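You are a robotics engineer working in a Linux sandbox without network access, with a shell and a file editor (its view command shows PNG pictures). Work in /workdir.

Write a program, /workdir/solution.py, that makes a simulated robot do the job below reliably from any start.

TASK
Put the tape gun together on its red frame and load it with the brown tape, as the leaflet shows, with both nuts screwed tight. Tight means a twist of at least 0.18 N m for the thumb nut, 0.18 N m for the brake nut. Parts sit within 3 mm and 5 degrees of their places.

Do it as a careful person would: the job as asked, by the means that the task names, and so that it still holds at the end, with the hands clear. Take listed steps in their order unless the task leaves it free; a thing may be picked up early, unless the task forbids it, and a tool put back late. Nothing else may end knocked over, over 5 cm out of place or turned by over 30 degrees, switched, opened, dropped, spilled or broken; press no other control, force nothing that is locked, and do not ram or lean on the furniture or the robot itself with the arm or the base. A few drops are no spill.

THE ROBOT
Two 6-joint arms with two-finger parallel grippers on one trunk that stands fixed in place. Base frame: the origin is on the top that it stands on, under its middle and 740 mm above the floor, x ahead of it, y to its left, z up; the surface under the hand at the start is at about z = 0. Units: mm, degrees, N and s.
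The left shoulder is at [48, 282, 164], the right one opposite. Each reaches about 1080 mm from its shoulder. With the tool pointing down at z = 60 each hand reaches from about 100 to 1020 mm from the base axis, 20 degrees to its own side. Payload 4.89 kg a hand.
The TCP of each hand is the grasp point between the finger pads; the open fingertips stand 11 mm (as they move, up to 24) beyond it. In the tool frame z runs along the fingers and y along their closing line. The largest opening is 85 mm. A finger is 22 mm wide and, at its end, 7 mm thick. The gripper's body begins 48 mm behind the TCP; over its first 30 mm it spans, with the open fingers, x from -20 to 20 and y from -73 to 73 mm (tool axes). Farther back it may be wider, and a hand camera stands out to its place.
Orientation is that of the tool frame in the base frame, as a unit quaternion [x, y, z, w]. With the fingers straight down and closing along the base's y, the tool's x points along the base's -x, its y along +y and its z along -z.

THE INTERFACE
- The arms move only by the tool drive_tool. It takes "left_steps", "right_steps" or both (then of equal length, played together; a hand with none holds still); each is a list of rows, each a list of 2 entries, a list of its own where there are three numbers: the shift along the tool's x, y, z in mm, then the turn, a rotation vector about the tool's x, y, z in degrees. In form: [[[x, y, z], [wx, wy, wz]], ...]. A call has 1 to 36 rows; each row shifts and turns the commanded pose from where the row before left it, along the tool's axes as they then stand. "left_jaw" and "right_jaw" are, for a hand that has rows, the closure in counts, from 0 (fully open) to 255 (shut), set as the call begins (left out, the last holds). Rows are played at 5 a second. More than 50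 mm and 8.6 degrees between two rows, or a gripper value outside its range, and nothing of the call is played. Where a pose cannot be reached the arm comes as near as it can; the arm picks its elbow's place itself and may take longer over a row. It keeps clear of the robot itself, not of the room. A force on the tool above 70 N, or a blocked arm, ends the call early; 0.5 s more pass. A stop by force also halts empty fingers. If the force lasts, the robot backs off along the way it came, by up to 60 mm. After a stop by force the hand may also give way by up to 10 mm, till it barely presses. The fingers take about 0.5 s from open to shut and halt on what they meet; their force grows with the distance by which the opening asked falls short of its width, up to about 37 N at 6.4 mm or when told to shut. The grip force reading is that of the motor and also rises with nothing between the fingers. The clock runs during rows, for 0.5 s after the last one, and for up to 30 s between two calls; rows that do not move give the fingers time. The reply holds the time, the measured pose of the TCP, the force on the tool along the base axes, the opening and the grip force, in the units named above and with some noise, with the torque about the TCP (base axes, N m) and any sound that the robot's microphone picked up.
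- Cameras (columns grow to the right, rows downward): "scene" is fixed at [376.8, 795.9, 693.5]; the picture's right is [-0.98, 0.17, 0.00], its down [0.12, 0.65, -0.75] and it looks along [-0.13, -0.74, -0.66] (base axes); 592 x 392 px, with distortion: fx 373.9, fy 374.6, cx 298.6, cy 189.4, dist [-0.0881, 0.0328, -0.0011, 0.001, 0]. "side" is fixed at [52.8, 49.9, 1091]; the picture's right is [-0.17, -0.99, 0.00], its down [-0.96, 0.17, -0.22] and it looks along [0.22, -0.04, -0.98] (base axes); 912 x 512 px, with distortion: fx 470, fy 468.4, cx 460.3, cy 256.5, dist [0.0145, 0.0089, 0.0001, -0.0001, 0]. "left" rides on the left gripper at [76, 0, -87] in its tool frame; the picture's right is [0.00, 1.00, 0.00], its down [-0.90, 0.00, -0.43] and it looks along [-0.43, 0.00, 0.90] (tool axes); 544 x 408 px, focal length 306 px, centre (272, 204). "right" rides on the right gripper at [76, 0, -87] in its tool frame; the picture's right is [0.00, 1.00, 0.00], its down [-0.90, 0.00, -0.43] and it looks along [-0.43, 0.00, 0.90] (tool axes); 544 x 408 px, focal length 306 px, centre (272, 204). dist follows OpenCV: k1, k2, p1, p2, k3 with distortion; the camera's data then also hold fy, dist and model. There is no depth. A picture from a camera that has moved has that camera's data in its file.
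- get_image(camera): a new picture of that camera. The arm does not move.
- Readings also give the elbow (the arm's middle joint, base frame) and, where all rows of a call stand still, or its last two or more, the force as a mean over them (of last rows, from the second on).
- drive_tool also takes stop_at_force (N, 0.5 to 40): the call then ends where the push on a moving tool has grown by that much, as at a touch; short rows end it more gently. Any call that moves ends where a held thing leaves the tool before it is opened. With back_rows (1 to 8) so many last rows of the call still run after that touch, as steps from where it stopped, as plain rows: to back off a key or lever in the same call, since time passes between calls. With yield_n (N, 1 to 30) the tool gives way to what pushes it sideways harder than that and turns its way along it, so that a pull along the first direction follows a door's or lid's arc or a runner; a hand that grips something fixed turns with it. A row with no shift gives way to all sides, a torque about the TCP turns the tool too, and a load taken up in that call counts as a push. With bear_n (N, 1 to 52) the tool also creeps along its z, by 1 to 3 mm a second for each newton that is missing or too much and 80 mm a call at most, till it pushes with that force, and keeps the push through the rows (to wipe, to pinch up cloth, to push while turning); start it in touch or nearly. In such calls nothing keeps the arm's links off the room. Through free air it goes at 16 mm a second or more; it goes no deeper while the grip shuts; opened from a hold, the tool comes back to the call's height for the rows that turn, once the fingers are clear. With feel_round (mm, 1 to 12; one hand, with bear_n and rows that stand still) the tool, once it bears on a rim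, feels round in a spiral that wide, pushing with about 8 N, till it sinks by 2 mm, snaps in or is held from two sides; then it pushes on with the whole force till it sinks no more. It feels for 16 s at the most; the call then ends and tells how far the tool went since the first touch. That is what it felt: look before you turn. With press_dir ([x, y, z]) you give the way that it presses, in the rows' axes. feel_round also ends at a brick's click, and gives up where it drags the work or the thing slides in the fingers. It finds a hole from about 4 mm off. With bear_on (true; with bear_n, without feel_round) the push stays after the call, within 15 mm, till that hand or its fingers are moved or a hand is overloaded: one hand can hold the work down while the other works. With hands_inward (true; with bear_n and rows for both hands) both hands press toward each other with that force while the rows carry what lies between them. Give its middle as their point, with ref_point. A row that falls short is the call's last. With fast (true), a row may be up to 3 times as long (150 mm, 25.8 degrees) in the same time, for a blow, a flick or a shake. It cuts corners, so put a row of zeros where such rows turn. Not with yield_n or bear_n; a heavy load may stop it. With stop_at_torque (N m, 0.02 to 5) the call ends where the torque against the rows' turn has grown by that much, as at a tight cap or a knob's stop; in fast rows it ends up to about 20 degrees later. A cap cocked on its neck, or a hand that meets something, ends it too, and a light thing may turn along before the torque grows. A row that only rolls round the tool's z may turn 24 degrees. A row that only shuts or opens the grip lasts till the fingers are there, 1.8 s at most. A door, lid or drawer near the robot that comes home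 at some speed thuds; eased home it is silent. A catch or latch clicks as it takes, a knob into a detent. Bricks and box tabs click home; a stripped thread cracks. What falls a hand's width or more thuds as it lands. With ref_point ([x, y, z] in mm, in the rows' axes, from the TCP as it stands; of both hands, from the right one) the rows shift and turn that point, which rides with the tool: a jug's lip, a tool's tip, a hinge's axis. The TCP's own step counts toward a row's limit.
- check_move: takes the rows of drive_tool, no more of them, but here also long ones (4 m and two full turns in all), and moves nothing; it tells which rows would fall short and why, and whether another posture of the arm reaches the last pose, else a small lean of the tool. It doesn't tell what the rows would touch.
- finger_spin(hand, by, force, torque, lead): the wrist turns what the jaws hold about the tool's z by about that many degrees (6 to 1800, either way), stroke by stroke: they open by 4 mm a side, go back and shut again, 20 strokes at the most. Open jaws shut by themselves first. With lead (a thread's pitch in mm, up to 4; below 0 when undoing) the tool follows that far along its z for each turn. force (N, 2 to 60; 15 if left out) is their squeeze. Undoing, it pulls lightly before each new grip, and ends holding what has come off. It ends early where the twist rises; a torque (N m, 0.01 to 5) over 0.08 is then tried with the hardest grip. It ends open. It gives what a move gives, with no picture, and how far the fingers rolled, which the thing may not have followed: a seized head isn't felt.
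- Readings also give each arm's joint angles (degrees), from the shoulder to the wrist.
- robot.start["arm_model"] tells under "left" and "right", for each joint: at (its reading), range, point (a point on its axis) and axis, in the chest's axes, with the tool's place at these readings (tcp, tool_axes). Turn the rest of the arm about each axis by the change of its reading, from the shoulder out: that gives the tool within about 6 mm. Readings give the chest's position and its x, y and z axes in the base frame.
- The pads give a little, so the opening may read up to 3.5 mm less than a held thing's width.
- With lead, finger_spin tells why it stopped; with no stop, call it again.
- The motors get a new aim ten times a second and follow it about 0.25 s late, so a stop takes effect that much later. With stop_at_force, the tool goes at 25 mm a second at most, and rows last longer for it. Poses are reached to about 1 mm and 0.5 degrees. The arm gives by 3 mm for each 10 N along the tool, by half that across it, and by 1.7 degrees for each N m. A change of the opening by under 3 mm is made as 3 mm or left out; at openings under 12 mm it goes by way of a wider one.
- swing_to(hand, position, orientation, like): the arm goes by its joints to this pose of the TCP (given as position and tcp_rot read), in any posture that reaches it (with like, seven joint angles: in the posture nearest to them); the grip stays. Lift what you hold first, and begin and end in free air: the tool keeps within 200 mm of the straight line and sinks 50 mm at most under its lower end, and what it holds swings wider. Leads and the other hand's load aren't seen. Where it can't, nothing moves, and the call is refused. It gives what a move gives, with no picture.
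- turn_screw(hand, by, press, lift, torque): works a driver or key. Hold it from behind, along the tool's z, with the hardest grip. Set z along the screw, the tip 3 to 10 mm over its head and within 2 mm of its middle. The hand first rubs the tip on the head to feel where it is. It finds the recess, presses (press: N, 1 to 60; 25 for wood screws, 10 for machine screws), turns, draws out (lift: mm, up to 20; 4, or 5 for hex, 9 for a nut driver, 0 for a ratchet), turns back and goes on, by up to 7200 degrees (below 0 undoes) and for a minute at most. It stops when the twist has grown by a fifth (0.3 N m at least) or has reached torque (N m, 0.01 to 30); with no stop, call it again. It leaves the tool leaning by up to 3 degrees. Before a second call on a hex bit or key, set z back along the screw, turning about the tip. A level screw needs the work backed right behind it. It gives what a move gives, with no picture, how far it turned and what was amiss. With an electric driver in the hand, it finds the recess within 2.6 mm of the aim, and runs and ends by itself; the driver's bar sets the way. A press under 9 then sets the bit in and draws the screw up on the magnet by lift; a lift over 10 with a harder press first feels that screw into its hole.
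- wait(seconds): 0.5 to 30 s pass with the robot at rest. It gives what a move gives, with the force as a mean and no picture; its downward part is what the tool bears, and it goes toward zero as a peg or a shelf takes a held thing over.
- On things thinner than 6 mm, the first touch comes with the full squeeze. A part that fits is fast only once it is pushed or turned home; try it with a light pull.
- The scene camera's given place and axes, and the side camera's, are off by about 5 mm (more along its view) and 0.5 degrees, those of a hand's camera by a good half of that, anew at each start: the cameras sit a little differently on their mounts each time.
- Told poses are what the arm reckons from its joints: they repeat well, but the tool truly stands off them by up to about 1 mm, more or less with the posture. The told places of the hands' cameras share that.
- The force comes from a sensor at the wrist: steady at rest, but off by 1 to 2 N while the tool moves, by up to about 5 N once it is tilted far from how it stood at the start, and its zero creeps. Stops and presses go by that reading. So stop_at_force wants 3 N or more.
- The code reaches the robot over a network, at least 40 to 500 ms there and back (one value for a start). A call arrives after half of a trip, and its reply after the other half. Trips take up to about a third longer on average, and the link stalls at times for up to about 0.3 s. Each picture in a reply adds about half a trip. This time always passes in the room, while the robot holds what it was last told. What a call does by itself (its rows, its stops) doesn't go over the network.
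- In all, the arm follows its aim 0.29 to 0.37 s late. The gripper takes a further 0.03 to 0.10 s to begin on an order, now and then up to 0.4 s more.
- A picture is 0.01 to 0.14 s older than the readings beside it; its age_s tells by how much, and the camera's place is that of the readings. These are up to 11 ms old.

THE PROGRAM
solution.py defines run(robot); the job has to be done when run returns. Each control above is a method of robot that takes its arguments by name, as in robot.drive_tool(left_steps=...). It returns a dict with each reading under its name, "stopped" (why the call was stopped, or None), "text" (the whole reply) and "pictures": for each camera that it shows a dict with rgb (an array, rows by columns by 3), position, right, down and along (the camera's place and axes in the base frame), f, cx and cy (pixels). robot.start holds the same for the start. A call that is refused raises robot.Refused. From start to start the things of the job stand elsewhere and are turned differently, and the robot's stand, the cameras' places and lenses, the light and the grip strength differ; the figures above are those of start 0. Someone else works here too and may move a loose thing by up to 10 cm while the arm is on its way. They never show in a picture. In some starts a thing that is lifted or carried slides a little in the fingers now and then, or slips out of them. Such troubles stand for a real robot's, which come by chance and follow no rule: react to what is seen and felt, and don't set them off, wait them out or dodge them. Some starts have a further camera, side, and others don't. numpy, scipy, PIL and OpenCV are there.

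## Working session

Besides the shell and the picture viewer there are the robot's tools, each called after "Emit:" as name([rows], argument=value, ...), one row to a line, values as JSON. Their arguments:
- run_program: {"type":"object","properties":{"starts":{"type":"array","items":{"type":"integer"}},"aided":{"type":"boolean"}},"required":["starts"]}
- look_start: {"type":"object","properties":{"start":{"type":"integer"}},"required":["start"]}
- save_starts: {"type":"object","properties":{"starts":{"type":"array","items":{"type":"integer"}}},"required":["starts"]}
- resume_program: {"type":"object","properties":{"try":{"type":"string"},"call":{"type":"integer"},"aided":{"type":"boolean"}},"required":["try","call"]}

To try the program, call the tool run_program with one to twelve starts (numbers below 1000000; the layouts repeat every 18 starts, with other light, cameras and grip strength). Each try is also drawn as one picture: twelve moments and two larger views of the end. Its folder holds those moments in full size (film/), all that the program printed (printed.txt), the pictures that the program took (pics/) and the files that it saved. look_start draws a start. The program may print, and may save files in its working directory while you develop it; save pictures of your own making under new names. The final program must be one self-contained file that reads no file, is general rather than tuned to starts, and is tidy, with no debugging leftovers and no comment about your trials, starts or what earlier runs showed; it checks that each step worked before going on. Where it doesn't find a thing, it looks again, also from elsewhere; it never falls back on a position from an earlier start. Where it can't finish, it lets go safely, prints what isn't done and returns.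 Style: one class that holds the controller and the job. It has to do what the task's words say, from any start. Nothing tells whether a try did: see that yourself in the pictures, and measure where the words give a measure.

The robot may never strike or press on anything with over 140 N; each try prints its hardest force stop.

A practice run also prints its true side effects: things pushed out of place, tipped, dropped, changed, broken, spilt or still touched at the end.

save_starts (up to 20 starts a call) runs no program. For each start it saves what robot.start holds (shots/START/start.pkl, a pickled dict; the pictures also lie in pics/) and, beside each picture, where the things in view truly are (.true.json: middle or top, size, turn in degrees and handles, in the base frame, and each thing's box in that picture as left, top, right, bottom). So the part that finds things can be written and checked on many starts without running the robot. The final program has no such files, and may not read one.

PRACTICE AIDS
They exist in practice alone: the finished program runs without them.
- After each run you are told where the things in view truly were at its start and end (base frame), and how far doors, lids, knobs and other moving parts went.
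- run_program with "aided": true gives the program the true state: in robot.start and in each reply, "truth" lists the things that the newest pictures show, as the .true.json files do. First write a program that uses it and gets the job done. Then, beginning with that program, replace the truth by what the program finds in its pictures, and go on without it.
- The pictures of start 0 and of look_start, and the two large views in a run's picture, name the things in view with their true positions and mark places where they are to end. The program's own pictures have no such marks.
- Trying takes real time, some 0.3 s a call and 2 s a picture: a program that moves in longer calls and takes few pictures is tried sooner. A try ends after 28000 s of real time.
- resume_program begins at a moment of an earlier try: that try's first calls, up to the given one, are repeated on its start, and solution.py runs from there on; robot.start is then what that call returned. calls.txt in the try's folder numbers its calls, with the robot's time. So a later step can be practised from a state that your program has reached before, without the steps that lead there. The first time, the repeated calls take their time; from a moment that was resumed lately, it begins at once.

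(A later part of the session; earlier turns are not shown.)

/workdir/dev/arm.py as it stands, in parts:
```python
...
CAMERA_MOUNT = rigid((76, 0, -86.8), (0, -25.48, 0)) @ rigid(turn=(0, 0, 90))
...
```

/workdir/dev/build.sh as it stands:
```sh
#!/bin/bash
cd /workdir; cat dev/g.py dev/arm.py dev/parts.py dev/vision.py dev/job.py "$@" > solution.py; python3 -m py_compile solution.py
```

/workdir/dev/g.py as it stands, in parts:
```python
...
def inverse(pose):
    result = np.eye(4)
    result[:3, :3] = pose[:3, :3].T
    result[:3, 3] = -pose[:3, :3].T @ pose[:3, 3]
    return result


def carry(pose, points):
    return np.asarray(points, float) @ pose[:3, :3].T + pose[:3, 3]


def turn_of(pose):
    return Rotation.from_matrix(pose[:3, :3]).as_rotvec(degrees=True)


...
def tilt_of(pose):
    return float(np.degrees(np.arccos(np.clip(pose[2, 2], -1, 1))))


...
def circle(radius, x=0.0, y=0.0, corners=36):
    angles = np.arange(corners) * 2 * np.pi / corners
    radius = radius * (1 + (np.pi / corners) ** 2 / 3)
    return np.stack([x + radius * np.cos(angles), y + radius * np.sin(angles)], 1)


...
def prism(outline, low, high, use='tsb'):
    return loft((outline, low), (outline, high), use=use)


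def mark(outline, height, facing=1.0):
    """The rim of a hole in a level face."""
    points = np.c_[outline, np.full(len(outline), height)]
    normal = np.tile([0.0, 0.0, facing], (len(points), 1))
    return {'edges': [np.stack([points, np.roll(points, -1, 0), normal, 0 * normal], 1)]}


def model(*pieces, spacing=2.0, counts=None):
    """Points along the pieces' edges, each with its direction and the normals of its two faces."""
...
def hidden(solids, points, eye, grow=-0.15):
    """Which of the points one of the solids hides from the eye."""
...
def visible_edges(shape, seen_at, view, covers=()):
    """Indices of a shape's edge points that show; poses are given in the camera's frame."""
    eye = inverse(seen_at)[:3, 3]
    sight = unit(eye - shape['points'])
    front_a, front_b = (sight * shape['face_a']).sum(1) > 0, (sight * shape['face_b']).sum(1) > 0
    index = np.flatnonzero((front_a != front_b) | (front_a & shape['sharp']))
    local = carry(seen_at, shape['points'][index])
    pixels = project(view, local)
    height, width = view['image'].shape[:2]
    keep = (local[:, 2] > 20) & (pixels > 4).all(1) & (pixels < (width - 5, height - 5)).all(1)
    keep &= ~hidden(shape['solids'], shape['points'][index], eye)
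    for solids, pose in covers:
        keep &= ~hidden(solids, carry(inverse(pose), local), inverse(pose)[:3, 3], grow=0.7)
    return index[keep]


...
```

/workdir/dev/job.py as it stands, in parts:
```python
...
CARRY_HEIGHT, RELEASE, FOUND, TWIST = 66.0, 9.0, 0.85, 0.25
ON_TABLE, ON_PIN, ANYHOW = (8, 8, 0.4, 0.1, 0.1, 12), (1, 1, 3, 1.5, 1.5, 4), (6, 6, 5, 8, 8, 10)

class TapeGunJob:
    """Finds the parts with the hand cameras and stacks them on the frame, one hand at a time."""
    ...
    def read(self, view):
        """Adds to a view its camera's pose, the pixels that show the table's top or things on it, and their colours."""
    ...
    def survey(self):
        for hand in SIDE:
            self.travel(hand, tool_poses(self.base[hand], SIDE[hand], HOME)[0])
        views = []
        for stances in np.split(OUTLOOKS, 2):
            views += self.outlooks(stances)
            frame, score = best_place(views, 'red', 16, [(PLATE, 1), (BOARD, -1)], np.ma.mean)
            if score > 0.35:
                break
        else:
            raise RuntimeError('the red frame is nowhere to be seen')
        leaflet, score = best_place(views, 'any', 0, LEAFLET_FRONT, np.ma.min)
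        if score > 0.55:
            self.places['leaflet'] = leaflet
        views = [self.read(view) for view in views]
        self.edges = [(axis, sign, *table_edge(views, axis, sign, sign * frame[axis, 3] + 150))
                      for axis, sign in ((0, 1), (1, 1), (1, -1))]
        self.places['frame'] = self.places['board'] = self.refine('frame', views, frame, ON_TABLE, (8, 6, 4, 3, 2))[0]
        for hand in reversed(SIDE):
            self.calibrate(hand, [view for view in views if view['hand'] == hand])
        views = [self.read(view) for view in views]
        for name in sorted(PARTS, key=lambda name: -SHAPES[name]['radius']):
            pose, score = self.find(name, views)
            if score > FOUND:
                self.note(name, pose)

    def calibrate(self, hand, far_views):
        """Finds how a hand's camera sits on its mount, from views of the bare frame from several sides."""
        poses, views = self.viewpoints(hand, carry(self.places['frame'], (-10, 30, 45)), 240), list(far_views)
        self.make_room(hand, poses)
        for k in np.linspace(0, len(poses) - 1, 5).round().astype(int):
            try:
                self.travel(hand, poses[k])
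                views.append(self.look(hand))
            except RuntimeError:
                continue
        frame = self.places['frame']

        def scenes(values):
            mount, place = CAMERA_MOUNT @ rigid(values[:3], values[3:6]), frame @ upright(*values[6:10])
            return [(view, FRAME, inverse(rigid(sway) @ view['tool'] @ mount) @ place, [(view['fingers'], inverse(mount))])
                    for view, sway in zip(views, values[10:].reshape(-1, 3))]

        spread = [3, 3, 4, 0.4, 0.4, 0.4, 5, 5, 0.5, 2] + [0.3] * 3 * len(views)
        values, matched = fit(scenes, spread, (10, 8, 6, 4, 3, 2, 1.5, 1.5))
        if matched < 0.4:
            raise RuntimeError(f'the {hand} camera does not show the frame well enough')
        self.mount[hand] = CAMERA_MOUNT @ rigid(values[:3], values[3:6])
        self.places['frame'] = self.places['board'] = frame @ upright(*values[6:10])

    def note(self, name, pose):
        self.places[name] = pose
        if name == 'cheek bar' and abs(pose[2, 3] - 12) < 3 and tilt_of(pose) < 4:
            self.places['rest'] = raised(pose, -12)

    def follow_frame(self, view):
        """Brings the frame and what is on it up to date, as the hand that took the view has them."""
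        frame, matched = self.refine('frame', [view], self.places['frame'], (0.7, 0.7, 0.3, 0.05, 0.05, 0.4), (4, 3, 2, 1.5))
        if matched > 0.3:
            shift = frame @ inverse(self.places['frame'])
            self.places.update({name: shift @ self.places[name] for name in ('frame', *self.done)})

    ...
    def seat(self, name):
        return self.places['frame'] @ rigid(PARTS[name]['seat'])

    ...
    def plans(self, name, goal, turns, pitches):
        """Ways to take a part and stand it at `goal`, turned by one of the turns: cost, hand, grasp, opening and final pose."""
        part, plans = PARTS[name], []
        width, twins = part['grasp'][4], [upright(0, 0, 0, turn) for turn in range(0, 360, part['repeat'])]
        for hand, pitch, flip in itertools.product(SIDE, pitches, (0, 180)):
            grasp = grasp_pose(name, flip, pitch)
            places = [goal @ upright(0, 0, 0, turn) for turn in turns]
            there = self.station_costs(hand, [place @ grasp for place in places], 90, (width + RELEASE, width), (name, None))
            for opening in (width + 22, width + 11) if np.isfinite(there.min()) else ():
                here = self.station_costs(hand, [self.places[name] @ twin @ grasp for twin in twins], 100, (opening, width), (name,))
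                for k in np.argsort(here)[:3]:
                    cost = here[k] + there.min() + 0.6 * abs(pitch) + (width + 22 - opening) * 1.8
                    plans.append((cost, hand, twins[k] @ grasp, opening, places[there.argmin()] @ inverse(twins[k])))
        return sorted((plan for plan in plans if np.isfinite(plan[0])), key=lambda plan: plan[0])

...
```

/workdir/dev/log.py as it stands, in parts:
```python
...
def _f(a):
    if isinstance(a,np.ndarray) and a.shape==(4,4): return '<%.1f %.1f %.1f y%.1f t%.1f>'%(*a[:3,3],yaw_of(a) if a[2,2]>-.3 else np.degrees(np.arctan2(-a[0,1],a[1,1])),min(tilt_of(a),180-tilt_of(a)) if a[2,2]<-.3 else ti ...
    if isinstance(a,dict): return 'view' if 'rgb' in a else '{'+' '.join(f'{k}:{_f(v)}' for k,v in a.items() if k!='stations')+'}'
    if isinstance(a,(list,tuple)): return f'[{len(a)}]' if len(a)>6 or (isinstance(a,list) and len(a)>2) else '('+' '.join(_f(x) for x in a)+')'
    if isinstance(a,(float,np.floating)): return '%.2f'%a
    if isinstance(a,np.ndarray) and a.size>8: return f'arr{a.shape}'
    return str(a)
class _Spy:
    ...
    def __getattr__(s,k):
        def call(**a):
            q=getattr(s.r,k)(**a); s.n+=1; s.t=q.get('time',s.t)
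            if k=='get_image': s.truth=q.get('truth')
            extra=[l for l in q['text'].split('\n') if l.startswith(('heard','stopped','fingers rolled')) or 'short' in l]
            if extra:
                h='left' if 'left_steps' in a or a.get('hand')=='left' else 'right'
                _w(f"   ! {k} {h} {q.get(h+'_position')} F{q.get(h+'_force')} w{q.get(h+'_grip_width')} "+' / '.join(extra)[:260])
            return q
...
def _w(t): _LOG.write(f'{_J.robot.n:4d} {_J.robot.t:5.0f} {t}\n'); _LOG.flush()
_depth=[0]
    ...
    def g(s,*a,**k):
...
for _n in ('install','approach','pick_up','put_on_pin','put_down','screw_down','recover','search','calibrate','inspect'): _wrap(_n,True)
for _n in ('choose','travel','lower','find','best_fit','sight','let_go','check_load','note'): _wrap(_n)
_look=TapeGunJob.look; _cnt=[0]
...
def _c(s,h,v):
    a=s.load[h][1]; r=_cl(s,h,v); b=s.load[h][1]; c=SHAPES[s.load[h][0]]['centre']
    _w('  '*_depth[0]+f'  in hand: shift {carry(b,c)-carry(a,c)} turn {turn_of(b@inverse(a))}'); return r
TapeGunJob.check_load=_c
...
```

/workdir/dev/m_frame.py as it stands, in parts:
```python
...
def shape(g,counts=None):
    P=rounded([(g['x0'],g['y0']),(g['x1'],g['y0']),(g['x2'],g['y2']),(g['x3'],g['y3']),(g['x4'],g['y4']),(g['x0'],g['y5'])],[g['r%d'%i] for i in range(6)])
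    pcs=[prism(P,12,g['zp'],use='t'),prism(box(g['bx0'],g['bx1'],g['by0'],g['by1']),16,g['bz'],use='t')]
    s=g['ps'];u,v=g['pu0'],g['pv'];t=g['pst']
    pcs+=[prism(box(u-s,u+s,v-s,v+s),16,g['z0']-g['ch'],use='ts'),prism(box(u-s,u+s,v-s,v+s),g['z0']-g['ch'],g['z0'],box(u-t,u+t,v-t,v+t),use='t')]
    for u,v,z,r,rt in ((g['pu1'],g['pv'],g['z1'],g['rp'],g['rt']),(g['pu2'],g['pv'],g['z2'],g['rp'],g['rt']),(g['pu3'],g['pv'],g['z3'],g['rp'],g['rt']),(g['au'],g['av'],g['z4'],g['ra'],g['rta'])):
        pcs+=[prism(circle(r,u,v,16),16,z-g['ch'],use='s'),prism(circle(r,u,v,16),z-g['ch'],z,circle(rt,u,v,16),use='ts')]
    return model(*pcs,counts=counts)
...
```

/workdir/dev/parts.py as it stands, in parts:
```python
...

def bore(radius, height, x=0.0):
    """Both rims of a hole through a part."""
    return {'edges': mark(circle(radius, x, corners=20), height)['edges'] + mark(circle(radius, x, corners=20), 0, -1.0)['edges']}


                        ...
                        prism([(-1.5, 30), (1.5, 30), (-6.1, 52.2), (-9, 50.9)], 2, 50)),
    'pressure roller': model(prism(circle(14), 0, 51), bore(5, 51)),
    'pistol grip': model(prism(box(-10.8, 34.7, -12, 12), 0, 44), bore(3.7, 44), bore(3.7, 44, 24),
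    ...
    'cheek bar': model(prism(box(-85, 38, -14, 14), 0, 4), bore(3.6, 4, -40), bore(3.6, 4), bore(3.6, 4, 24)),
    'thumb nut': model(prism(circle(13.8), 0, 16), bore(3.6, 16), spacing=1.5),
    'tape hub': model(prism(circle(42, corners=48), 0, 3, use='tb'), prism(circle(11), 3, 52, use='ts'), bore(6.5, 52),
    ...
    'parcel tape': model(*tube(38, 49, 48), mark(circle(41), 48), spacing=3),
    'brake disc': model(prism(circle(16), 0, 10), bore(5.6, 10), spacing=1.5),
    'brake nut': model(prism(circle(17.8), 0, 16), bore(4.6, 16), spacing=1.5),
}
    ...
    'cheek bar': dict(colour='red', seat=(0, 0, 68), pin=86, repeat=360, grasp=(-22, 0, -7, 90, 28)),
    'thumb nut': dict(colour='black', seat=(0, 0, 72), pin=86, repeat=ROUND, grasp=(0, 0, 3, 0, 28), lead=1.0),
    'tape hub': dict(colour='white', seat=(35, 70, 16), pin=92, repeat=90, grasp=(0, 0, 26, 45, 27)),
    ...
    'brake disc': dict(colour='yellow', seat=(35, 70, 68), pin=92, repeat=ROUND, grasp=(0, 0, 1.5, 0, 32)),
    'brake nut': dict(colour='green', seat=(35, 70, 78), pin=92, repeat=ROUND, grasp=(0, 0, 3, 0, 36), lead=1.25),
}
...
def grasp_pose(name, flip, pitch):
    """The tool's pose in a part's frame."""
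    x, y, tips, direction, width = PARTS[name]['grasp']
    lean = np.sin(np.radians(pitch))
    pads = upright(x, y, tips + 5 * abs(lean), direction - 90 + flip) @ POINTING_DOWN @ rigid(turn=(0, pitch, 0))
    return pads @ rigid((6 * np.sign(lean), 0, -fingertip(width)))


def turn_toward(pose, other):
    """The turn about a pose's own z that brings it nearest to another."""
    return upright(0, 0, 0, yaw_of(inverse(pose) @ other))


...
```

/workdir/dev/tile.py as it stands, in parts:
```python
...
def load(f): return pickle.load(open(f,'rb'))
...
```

View /workdir/pics/a.png

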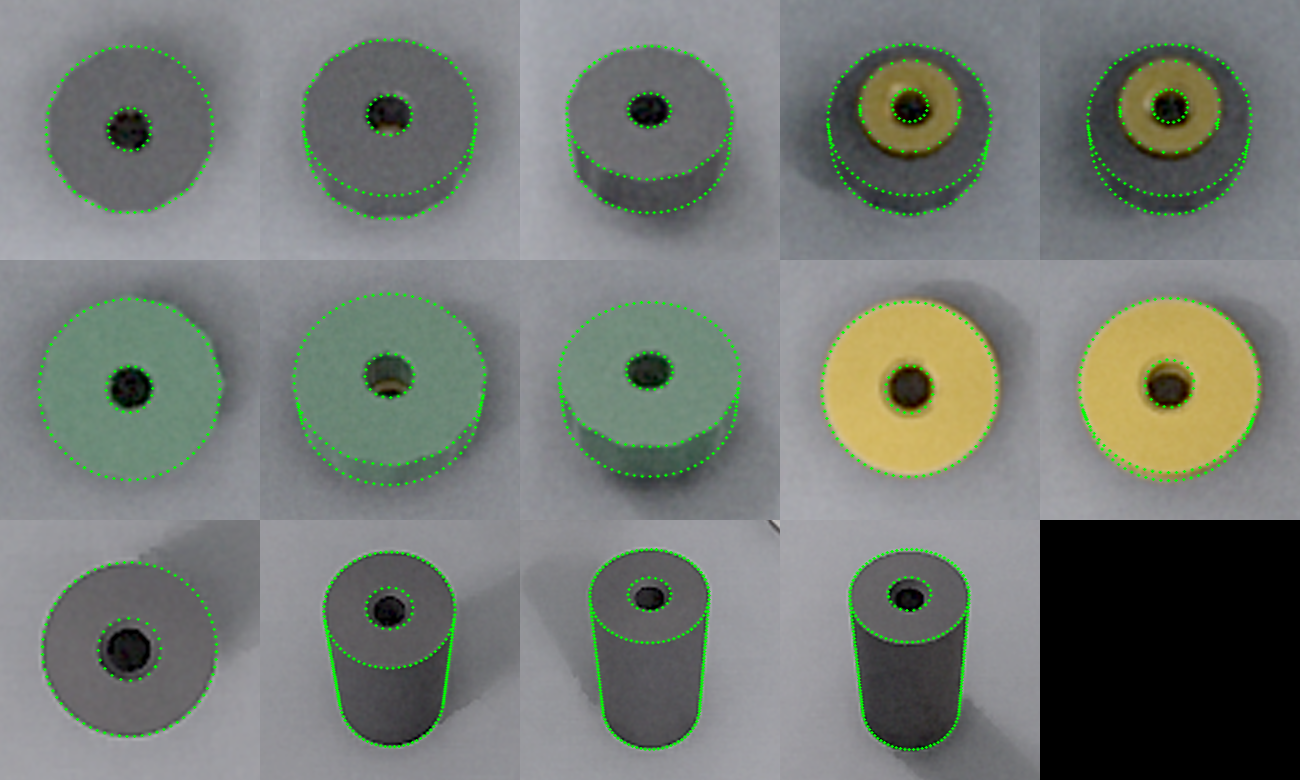

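```bash
cd /workdir; python3 - <<'E'
s=open('dev/parts.py').read()
s=s.replace('''def bore(radius, height, x=0.0):
    """Both rims of a hole through a part."""
    return {'edges': mark(circle(radius, x, corners=20), height)['edges'] + mark(circle(radius, x, corners=20), 0, -1.0)['edges']}
''','''def bore(radius, height, x=0.0, sunk=0.0):
    """Both rims of a hole through a part, `sunk` below its faces."""
    rim = circle(radius, x, corners=20)
    return {'edges': mark(rim, height - sunk)['edges'] + mark(rim, sunk, -1.0)['edges']}


def nut(knob, boss, hole):
    return model(prism(circle(knob), 5.4, 16), prism(circle(boss, corners=24), 0, 5.4, use='sb'), bore(hole, 16), spacing=1.5)
''')
s=s.replace("model(prism(circle(14), 0, 51), bore(5, 51))","model(prism(circle(13.95), 0, 51), bore(5, 51), bore(3.5, 51, sunk=1.5))")
s=s.replace("model(prism(circle(13.8), 0, 16), bore(3.6, 16), spacing=1.5)","nut(13.72, 8.2, 3.55)")
s=s.replace("model(prism(circle(17.8), 0, 16), bore(4.6, 16), spacing=1.5)","nut(17.62, 10, 4.55)")
s=s.replace("model(prism(circle(16), 0, 10), bore(5.6, 10), spacing=1.5)","model(prism(circle(16), 0, 10), bore(5.8, 10), bore(4.5, 10, sunk=1.4), spacing=1.5)")
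s=s.replace("grasp=(0, 0, 3, 0, 28), lead","grasp=(0, 0, 4, 0, 28), lead").replace("grasp=(0, 0, 3, 0, 36), lead","grasp=(0, 0, 4, 0, 36), lead")
open('dev/parts.py','w').write(s)
s=open('dev/g.py').read()
s=s.replace("    keep &= ~hidden(shape['solids'], shape['points'][index], eye)\n","    keep &= ~hidden(shape['solids'], shape['points'][index], eye) | ~shape['face_b'][index].any(1)\n")
open('dev/g.py','w').write(s)
s=open('dev/job.py').read()
s=s.replace("(8, 8, 0.4, 0.1, 0.1, 12)","(8, 8, 0.06, 0.01, 0.01, 12)")
s=s.replace("(0.7, 0.7, 0.3, 0.05, 0.05, 0.4)","(0.5, 0.5, 0.005, 0.001, 0.001, 0.3)")
s=s.replace("spread = [3, 3, 4, 0.4, 0.4, 0.4, 5, 5, 0.5, 2]","spread = [3, 3, 4, 0.4, 0.4, 0.4, 5, 5, 0.1, 2]")
s=s.replace("""                      for axis, sign in ((0, 1), (1, 1), (1, -1))]""","""                      for axis, sign in ((0, 1), (1, 1), (1, -1))] + [(0, -1, 50, False)]""")
s=s.replace("+ (width + 22 - opening) * 1.8\n","+ (width + 22 - opening) * 1.8 + (name == 'pistol grip' and not flip) * 15\n")
s=s.replace("""        self.places[name] = pose
        return (inverse(self.seat(name)) @ pose)[2, 3]""","""        self.places[name] = self.seat(name) @ turn_toward(self.seat(name), pose)
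        return (inverse(self.seat(name)) @ pose)[:3, 3], tilt_of(pose), score""")
open('dev/job.py','w').write(s)
s=open('dev/log.py').read()
s=s.replace("for _n in ('choose','travel','lower','find','best_fit','sight','let_go','check_load','note')","for _n in ('choose','lower','find','best_fit','sight')")
s=s.replace("_w('  '*_depth[0]+f'  in hand: shift","_w('  '*_depth[0]+f'  in hand {s.load[h][0]}: shift")
s=s.replace("""' / '.join(extra)[:260])""","""' / '.join(extra).replace("; the commanded pose now lies on the row's line, as far along as the tool got","").replace("the force on the tool changed by as much as was asked","touch")[:200])""")
s+='''
_cal=TapeGunJob.calibrate
def _cc(s,h,v):
    _cal(s,h,v); m=inverse(CAMERA_MOUNT)@s.mount[h]; _w(f'mount {h} {m[:3,3]} {turn_of(m)*10} frame {_f(s.places["frame"])}')
TapeGunJob.calibrate=_cc
'''
open('dev/log.py','w').write(s)
E
python3 -c "
import sys; sys.path.insert(0,'dev')
from lib import *
for f in (0,180): print(f, carry(grasp_pose('pistol grip',f,0),(76,0,0)))"; dev/build.sh dev/log.py
```

```text
0 [ 4.55 26.2  28.56]
180 [  37.45 -122.2    28.56]
```

Emit:
run_program(starts=[18,0,19,20], aided=true)

```text
start 18: the program ran to its end; ended at 1098 s after 394 calls; force stops 0; side effects: none; picture: runs/012_start18/film.png
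truly, at the start (base frame, mm): wiper flap middle [187.0, 236.0, 26.0], turned -56.0 degrees; pressure roller middle [285.0, 187.0, 26.0], turned 101.0 degrees; pistol grip middle [438.0, 417.0, 22.0], turned -104.0 degrees; cheek bar middle [416.0, 241.0, 14.0], turned -71.0 degrees; tape hub middle [207.0, 96.0, 26.0], turned -15.0 degrees; parcel tape middle [340.0, -230.0, 24.0], turned 1.0 degrees; brake disc middle [228.0, -349.0, 5.0], turned -93.0 degrees; thumb nut middle [225.0, -199.0, 8.0], turned -59.0 degrees; brake nut middle [323.0, -376.0, 8.0], turned 48.0 degrees; leaflet middle [578.0, 8.0, 133.0], turned -89.0 degrees; rib rest middle [416.0, 241.0, 6.0], turned 19.0 degrees; tape gun frame middle [381.0, 2.0, 52.0], turned -90.0 degrees
truly, at the end (base frame, mm): wiper flap middle [358.0, 66.0, 42.0], turned -89.0 degrees; pressure roller middle [337.0, 32.0, 42.0], turned 117.0 degrees; pistol grip middle [284.0, -29.0, 46.0], turned -89.0 degrees; cheek bar middle [338.0, 16.0, 70.0], turned -89.0 degrees; tape hub middle [409.0, -41.0, 42.0], turned 1.0 degrees; parcel tape middle [408.0, -42.0, 43.0], turned 2.0 degrees; brake disc middle [408.0, -41.0, 73.0], turned -108.0 degrees; thumb nut middle [338.0, -8.0, 80.0], turned -74.0 degrees; brake nut middle [409.0, -41.0, 86.0], turned -15.0 degrees; rib rest middle [416.0, 241.0, 6.0], turned 19.0 degrees
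The pistol grip: it does not go onto its pin.
done 9 time 1097.4 cpu 28

start 0: the program ran to its end; ended at 979 s after 351 calls; force stops 0; side effects: none; picture: runs/012_start0/film.png
truly, at the start (base frame, mm): wiper flap middle [187.0, 236.0, 26.0], turned -56.0 degrees; pressure roller middle [285.0, 187.0, 26.0], turned 101.0 degrees; pistol grip middle [438.0, 417.0, 22.0], turned -104.0 degrees; cheek bar middle [416.0, 241.0, 14.0], turned -71.0 degrees; tape hub middle [207.0, 96.0, 26.0], turned -15.0 degrees; parcel tape middle [340.0, -230.0, 24.0], turned 1.0 degrees; brake disc middle [228.0, -349.0, 5.0], turned -93.0 degrees; thumb nut middle [225.0, -199.0, 8.0], turned -59.0 degrees; brake nut middle [323.0, -376.0, 8.0], turned 48.0 degrees; leaflet middle [578.0, 8.0, 133.0], turned -89.0 degrees; rib rest middle [416.0, 241.0, 6.0], turned 19.0 degrees; tape gun frame middle [381.0, 2.0, 52.0], turned -90.0 degrees
truly, at the end (base frame, mm): wiper flap middle [359.0, 66.0, 42.0], turned -89.0 degrees; pressure roller middle [337.0, 32.0, 42.0], turned 51.0 degrees; pistol grip middle [283.0, -28.0, 46.0], turned -90.0 degrees; cheek bar middle [338.0, 16.0, 70.0], turned -90.0 degrees; tape hub middle [407.0, -43.0, 42.0], turned 1.0 degrees; parcel tape middle [407.0, -43.0, 43.0], turned 1.0 degrees; brake disc middle [407.0, -43.0, 73.0], turned -30.0 degrees; thumb nut middle [337.0, -8.0, 80.0], turned -123.0 degrees; brake nut middle [407.0, -43.0, 86.0], turned 1.0 degrees; rib rest middle [415.0, 240.0, 6.0], turned 19.0 degrees
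The thumb nut: there is no clear way.
The thumb nut: there is no clear way.
The brake disc: the fingers did not close on it as they should.
done 9 time 979.2 cpu 28

start 19: the program ran to its end; ended at 980 s after 351 calls; force stops 0; side effects: none; picture: runs/012_start19/film.png
truly, at the start (base frame, mm): wiper flap middle [115.0, -16.0, 26.0], turned -61.0 degrees; pressure roller middle [280.0, 169.0, 26.0], turned 158.0 degrees; pistol grip middle [371.0, 304.0, 22.0], turned -145.0 degrees; cheek bar middle [360.0, 126.0, 14.0], turned -98.0 degrees; tape hub middle [199.0, -130.0, 26.0], turned 108.0 degrees; parcel tape middle [495.0, -507.0, 24.0], turned 41.0 degrees; brake disc middle [68.0, -177.0, 5.0], turned 121.0 degrees; thumb nut middle [299.0, 80.0, 8.0], turned 174.0 degrees; brake nut middle [368.0, -322.0, 8.0], turned 45.0 degrees; leaflet middle [630.0, -58.0, 133.0], turned -88.0 degrees; rib rest middle [360.0, 126.0, 6.0], turned -8.0 degrees; tape gun frame middle [431.0, -98.0, 52.0], turned -90.0 degrees
truly, at the end (base frame, mm): wiper flap middle [408.0, -34.0, 42.0], turned -89.0 degrees; pressure roller middle [387.0, -68.0, 42.0], turned 103.0 degrees; pistol grip middle [334.0, -129.0, 46.0], turned -89.0 degrees; cheek bar middle [388.0, -85.0, 70.0], turned -89.0 degrees; tape hub middle [459.0, -141.0, 42.0], turned 91.0 degrees; parcel tape middle [459.0, -141.0, 43.0], turned 42.0 degrees; brake disc middle [458.0, -141.0, 73.0], turned 154.0 degrees; thumb nut middle [388.0, -108.0, 80.0], turned 73.0 degrees; brake nut middle [459.0, -141.0, 86.0], turned 39.0 degrees
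done 9 time 980.1 cpu 25

start 20: the program ran to its end; ended at 1009 s after 351 calls; force stops 0; side effects: none; picture: runs/012_start20/film.png
truly, at the start (base frame, mm): wiper flap middle [380.0, 291.0, 26.0], turned 178.0 degrees; pressure roller middle [319.0, 448.0, 26.0], turned -126.0 degrees; pistol grip middle [241.0, 338.0, 22.0], turned -171.0 degrees; cheek bar middle [437.0, 250.0, 14.0], turned -86.0 degrees; tape hub middle [175.0, -301.0, 26.0], turned 58.0 degrees; parcel tape middle [355.0, -161.0, 24.0], turned 131.0 degrees; brake disc middle [281.0, 40.0, 5.0], turned -99.0 degrees; thumb nut middle [257.0, 219.0, 8.0], turned 67.0 degrees; brake nut middle [204.0, 44.0, 8.0], turned 173.0 degrees; leaflet middle [629.0, 82.0, 133.0], turned -87.0 degrees; tape gun frame middle [431.0, 52.0, 52.0], turned -90.0 degrees; rib rest middle [437.0, 250.0, 6.0], turned 4.0 degrees
truly, at the end (base frame, mm): wiper flap middle [409.0, 115.0, 42.0], turned -90.0 degrees; pressure roller middle [387.0, 81.0, 42.0], turned 122.0 degrees; pistol grip middle [334.0, 21.0, 46.0], turned -90.0 degrees; cheek bar middle [388.0, 65.0, 70.0], turned -90.0 degrees; tape hub middle [458.0, 6.0, 42.0], turned -180.0 degrees; parcel tape middle [457.0, 6.0, 43.0], turned 130.0 degrees; brake disc middle [458.0, 7.0, 73.0], turned -79.0 degrees; thumb nut middle [388.0, 41.0, 80.0], turned -12.0 degrees; brake nut middle [458.0, 7.0, 86.0], turned 152.0 degrees; rib rest middle [438.0, 250.0, 6.0], turned 5.0 degrees
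done 9 time 1008.5 cpu 25
```

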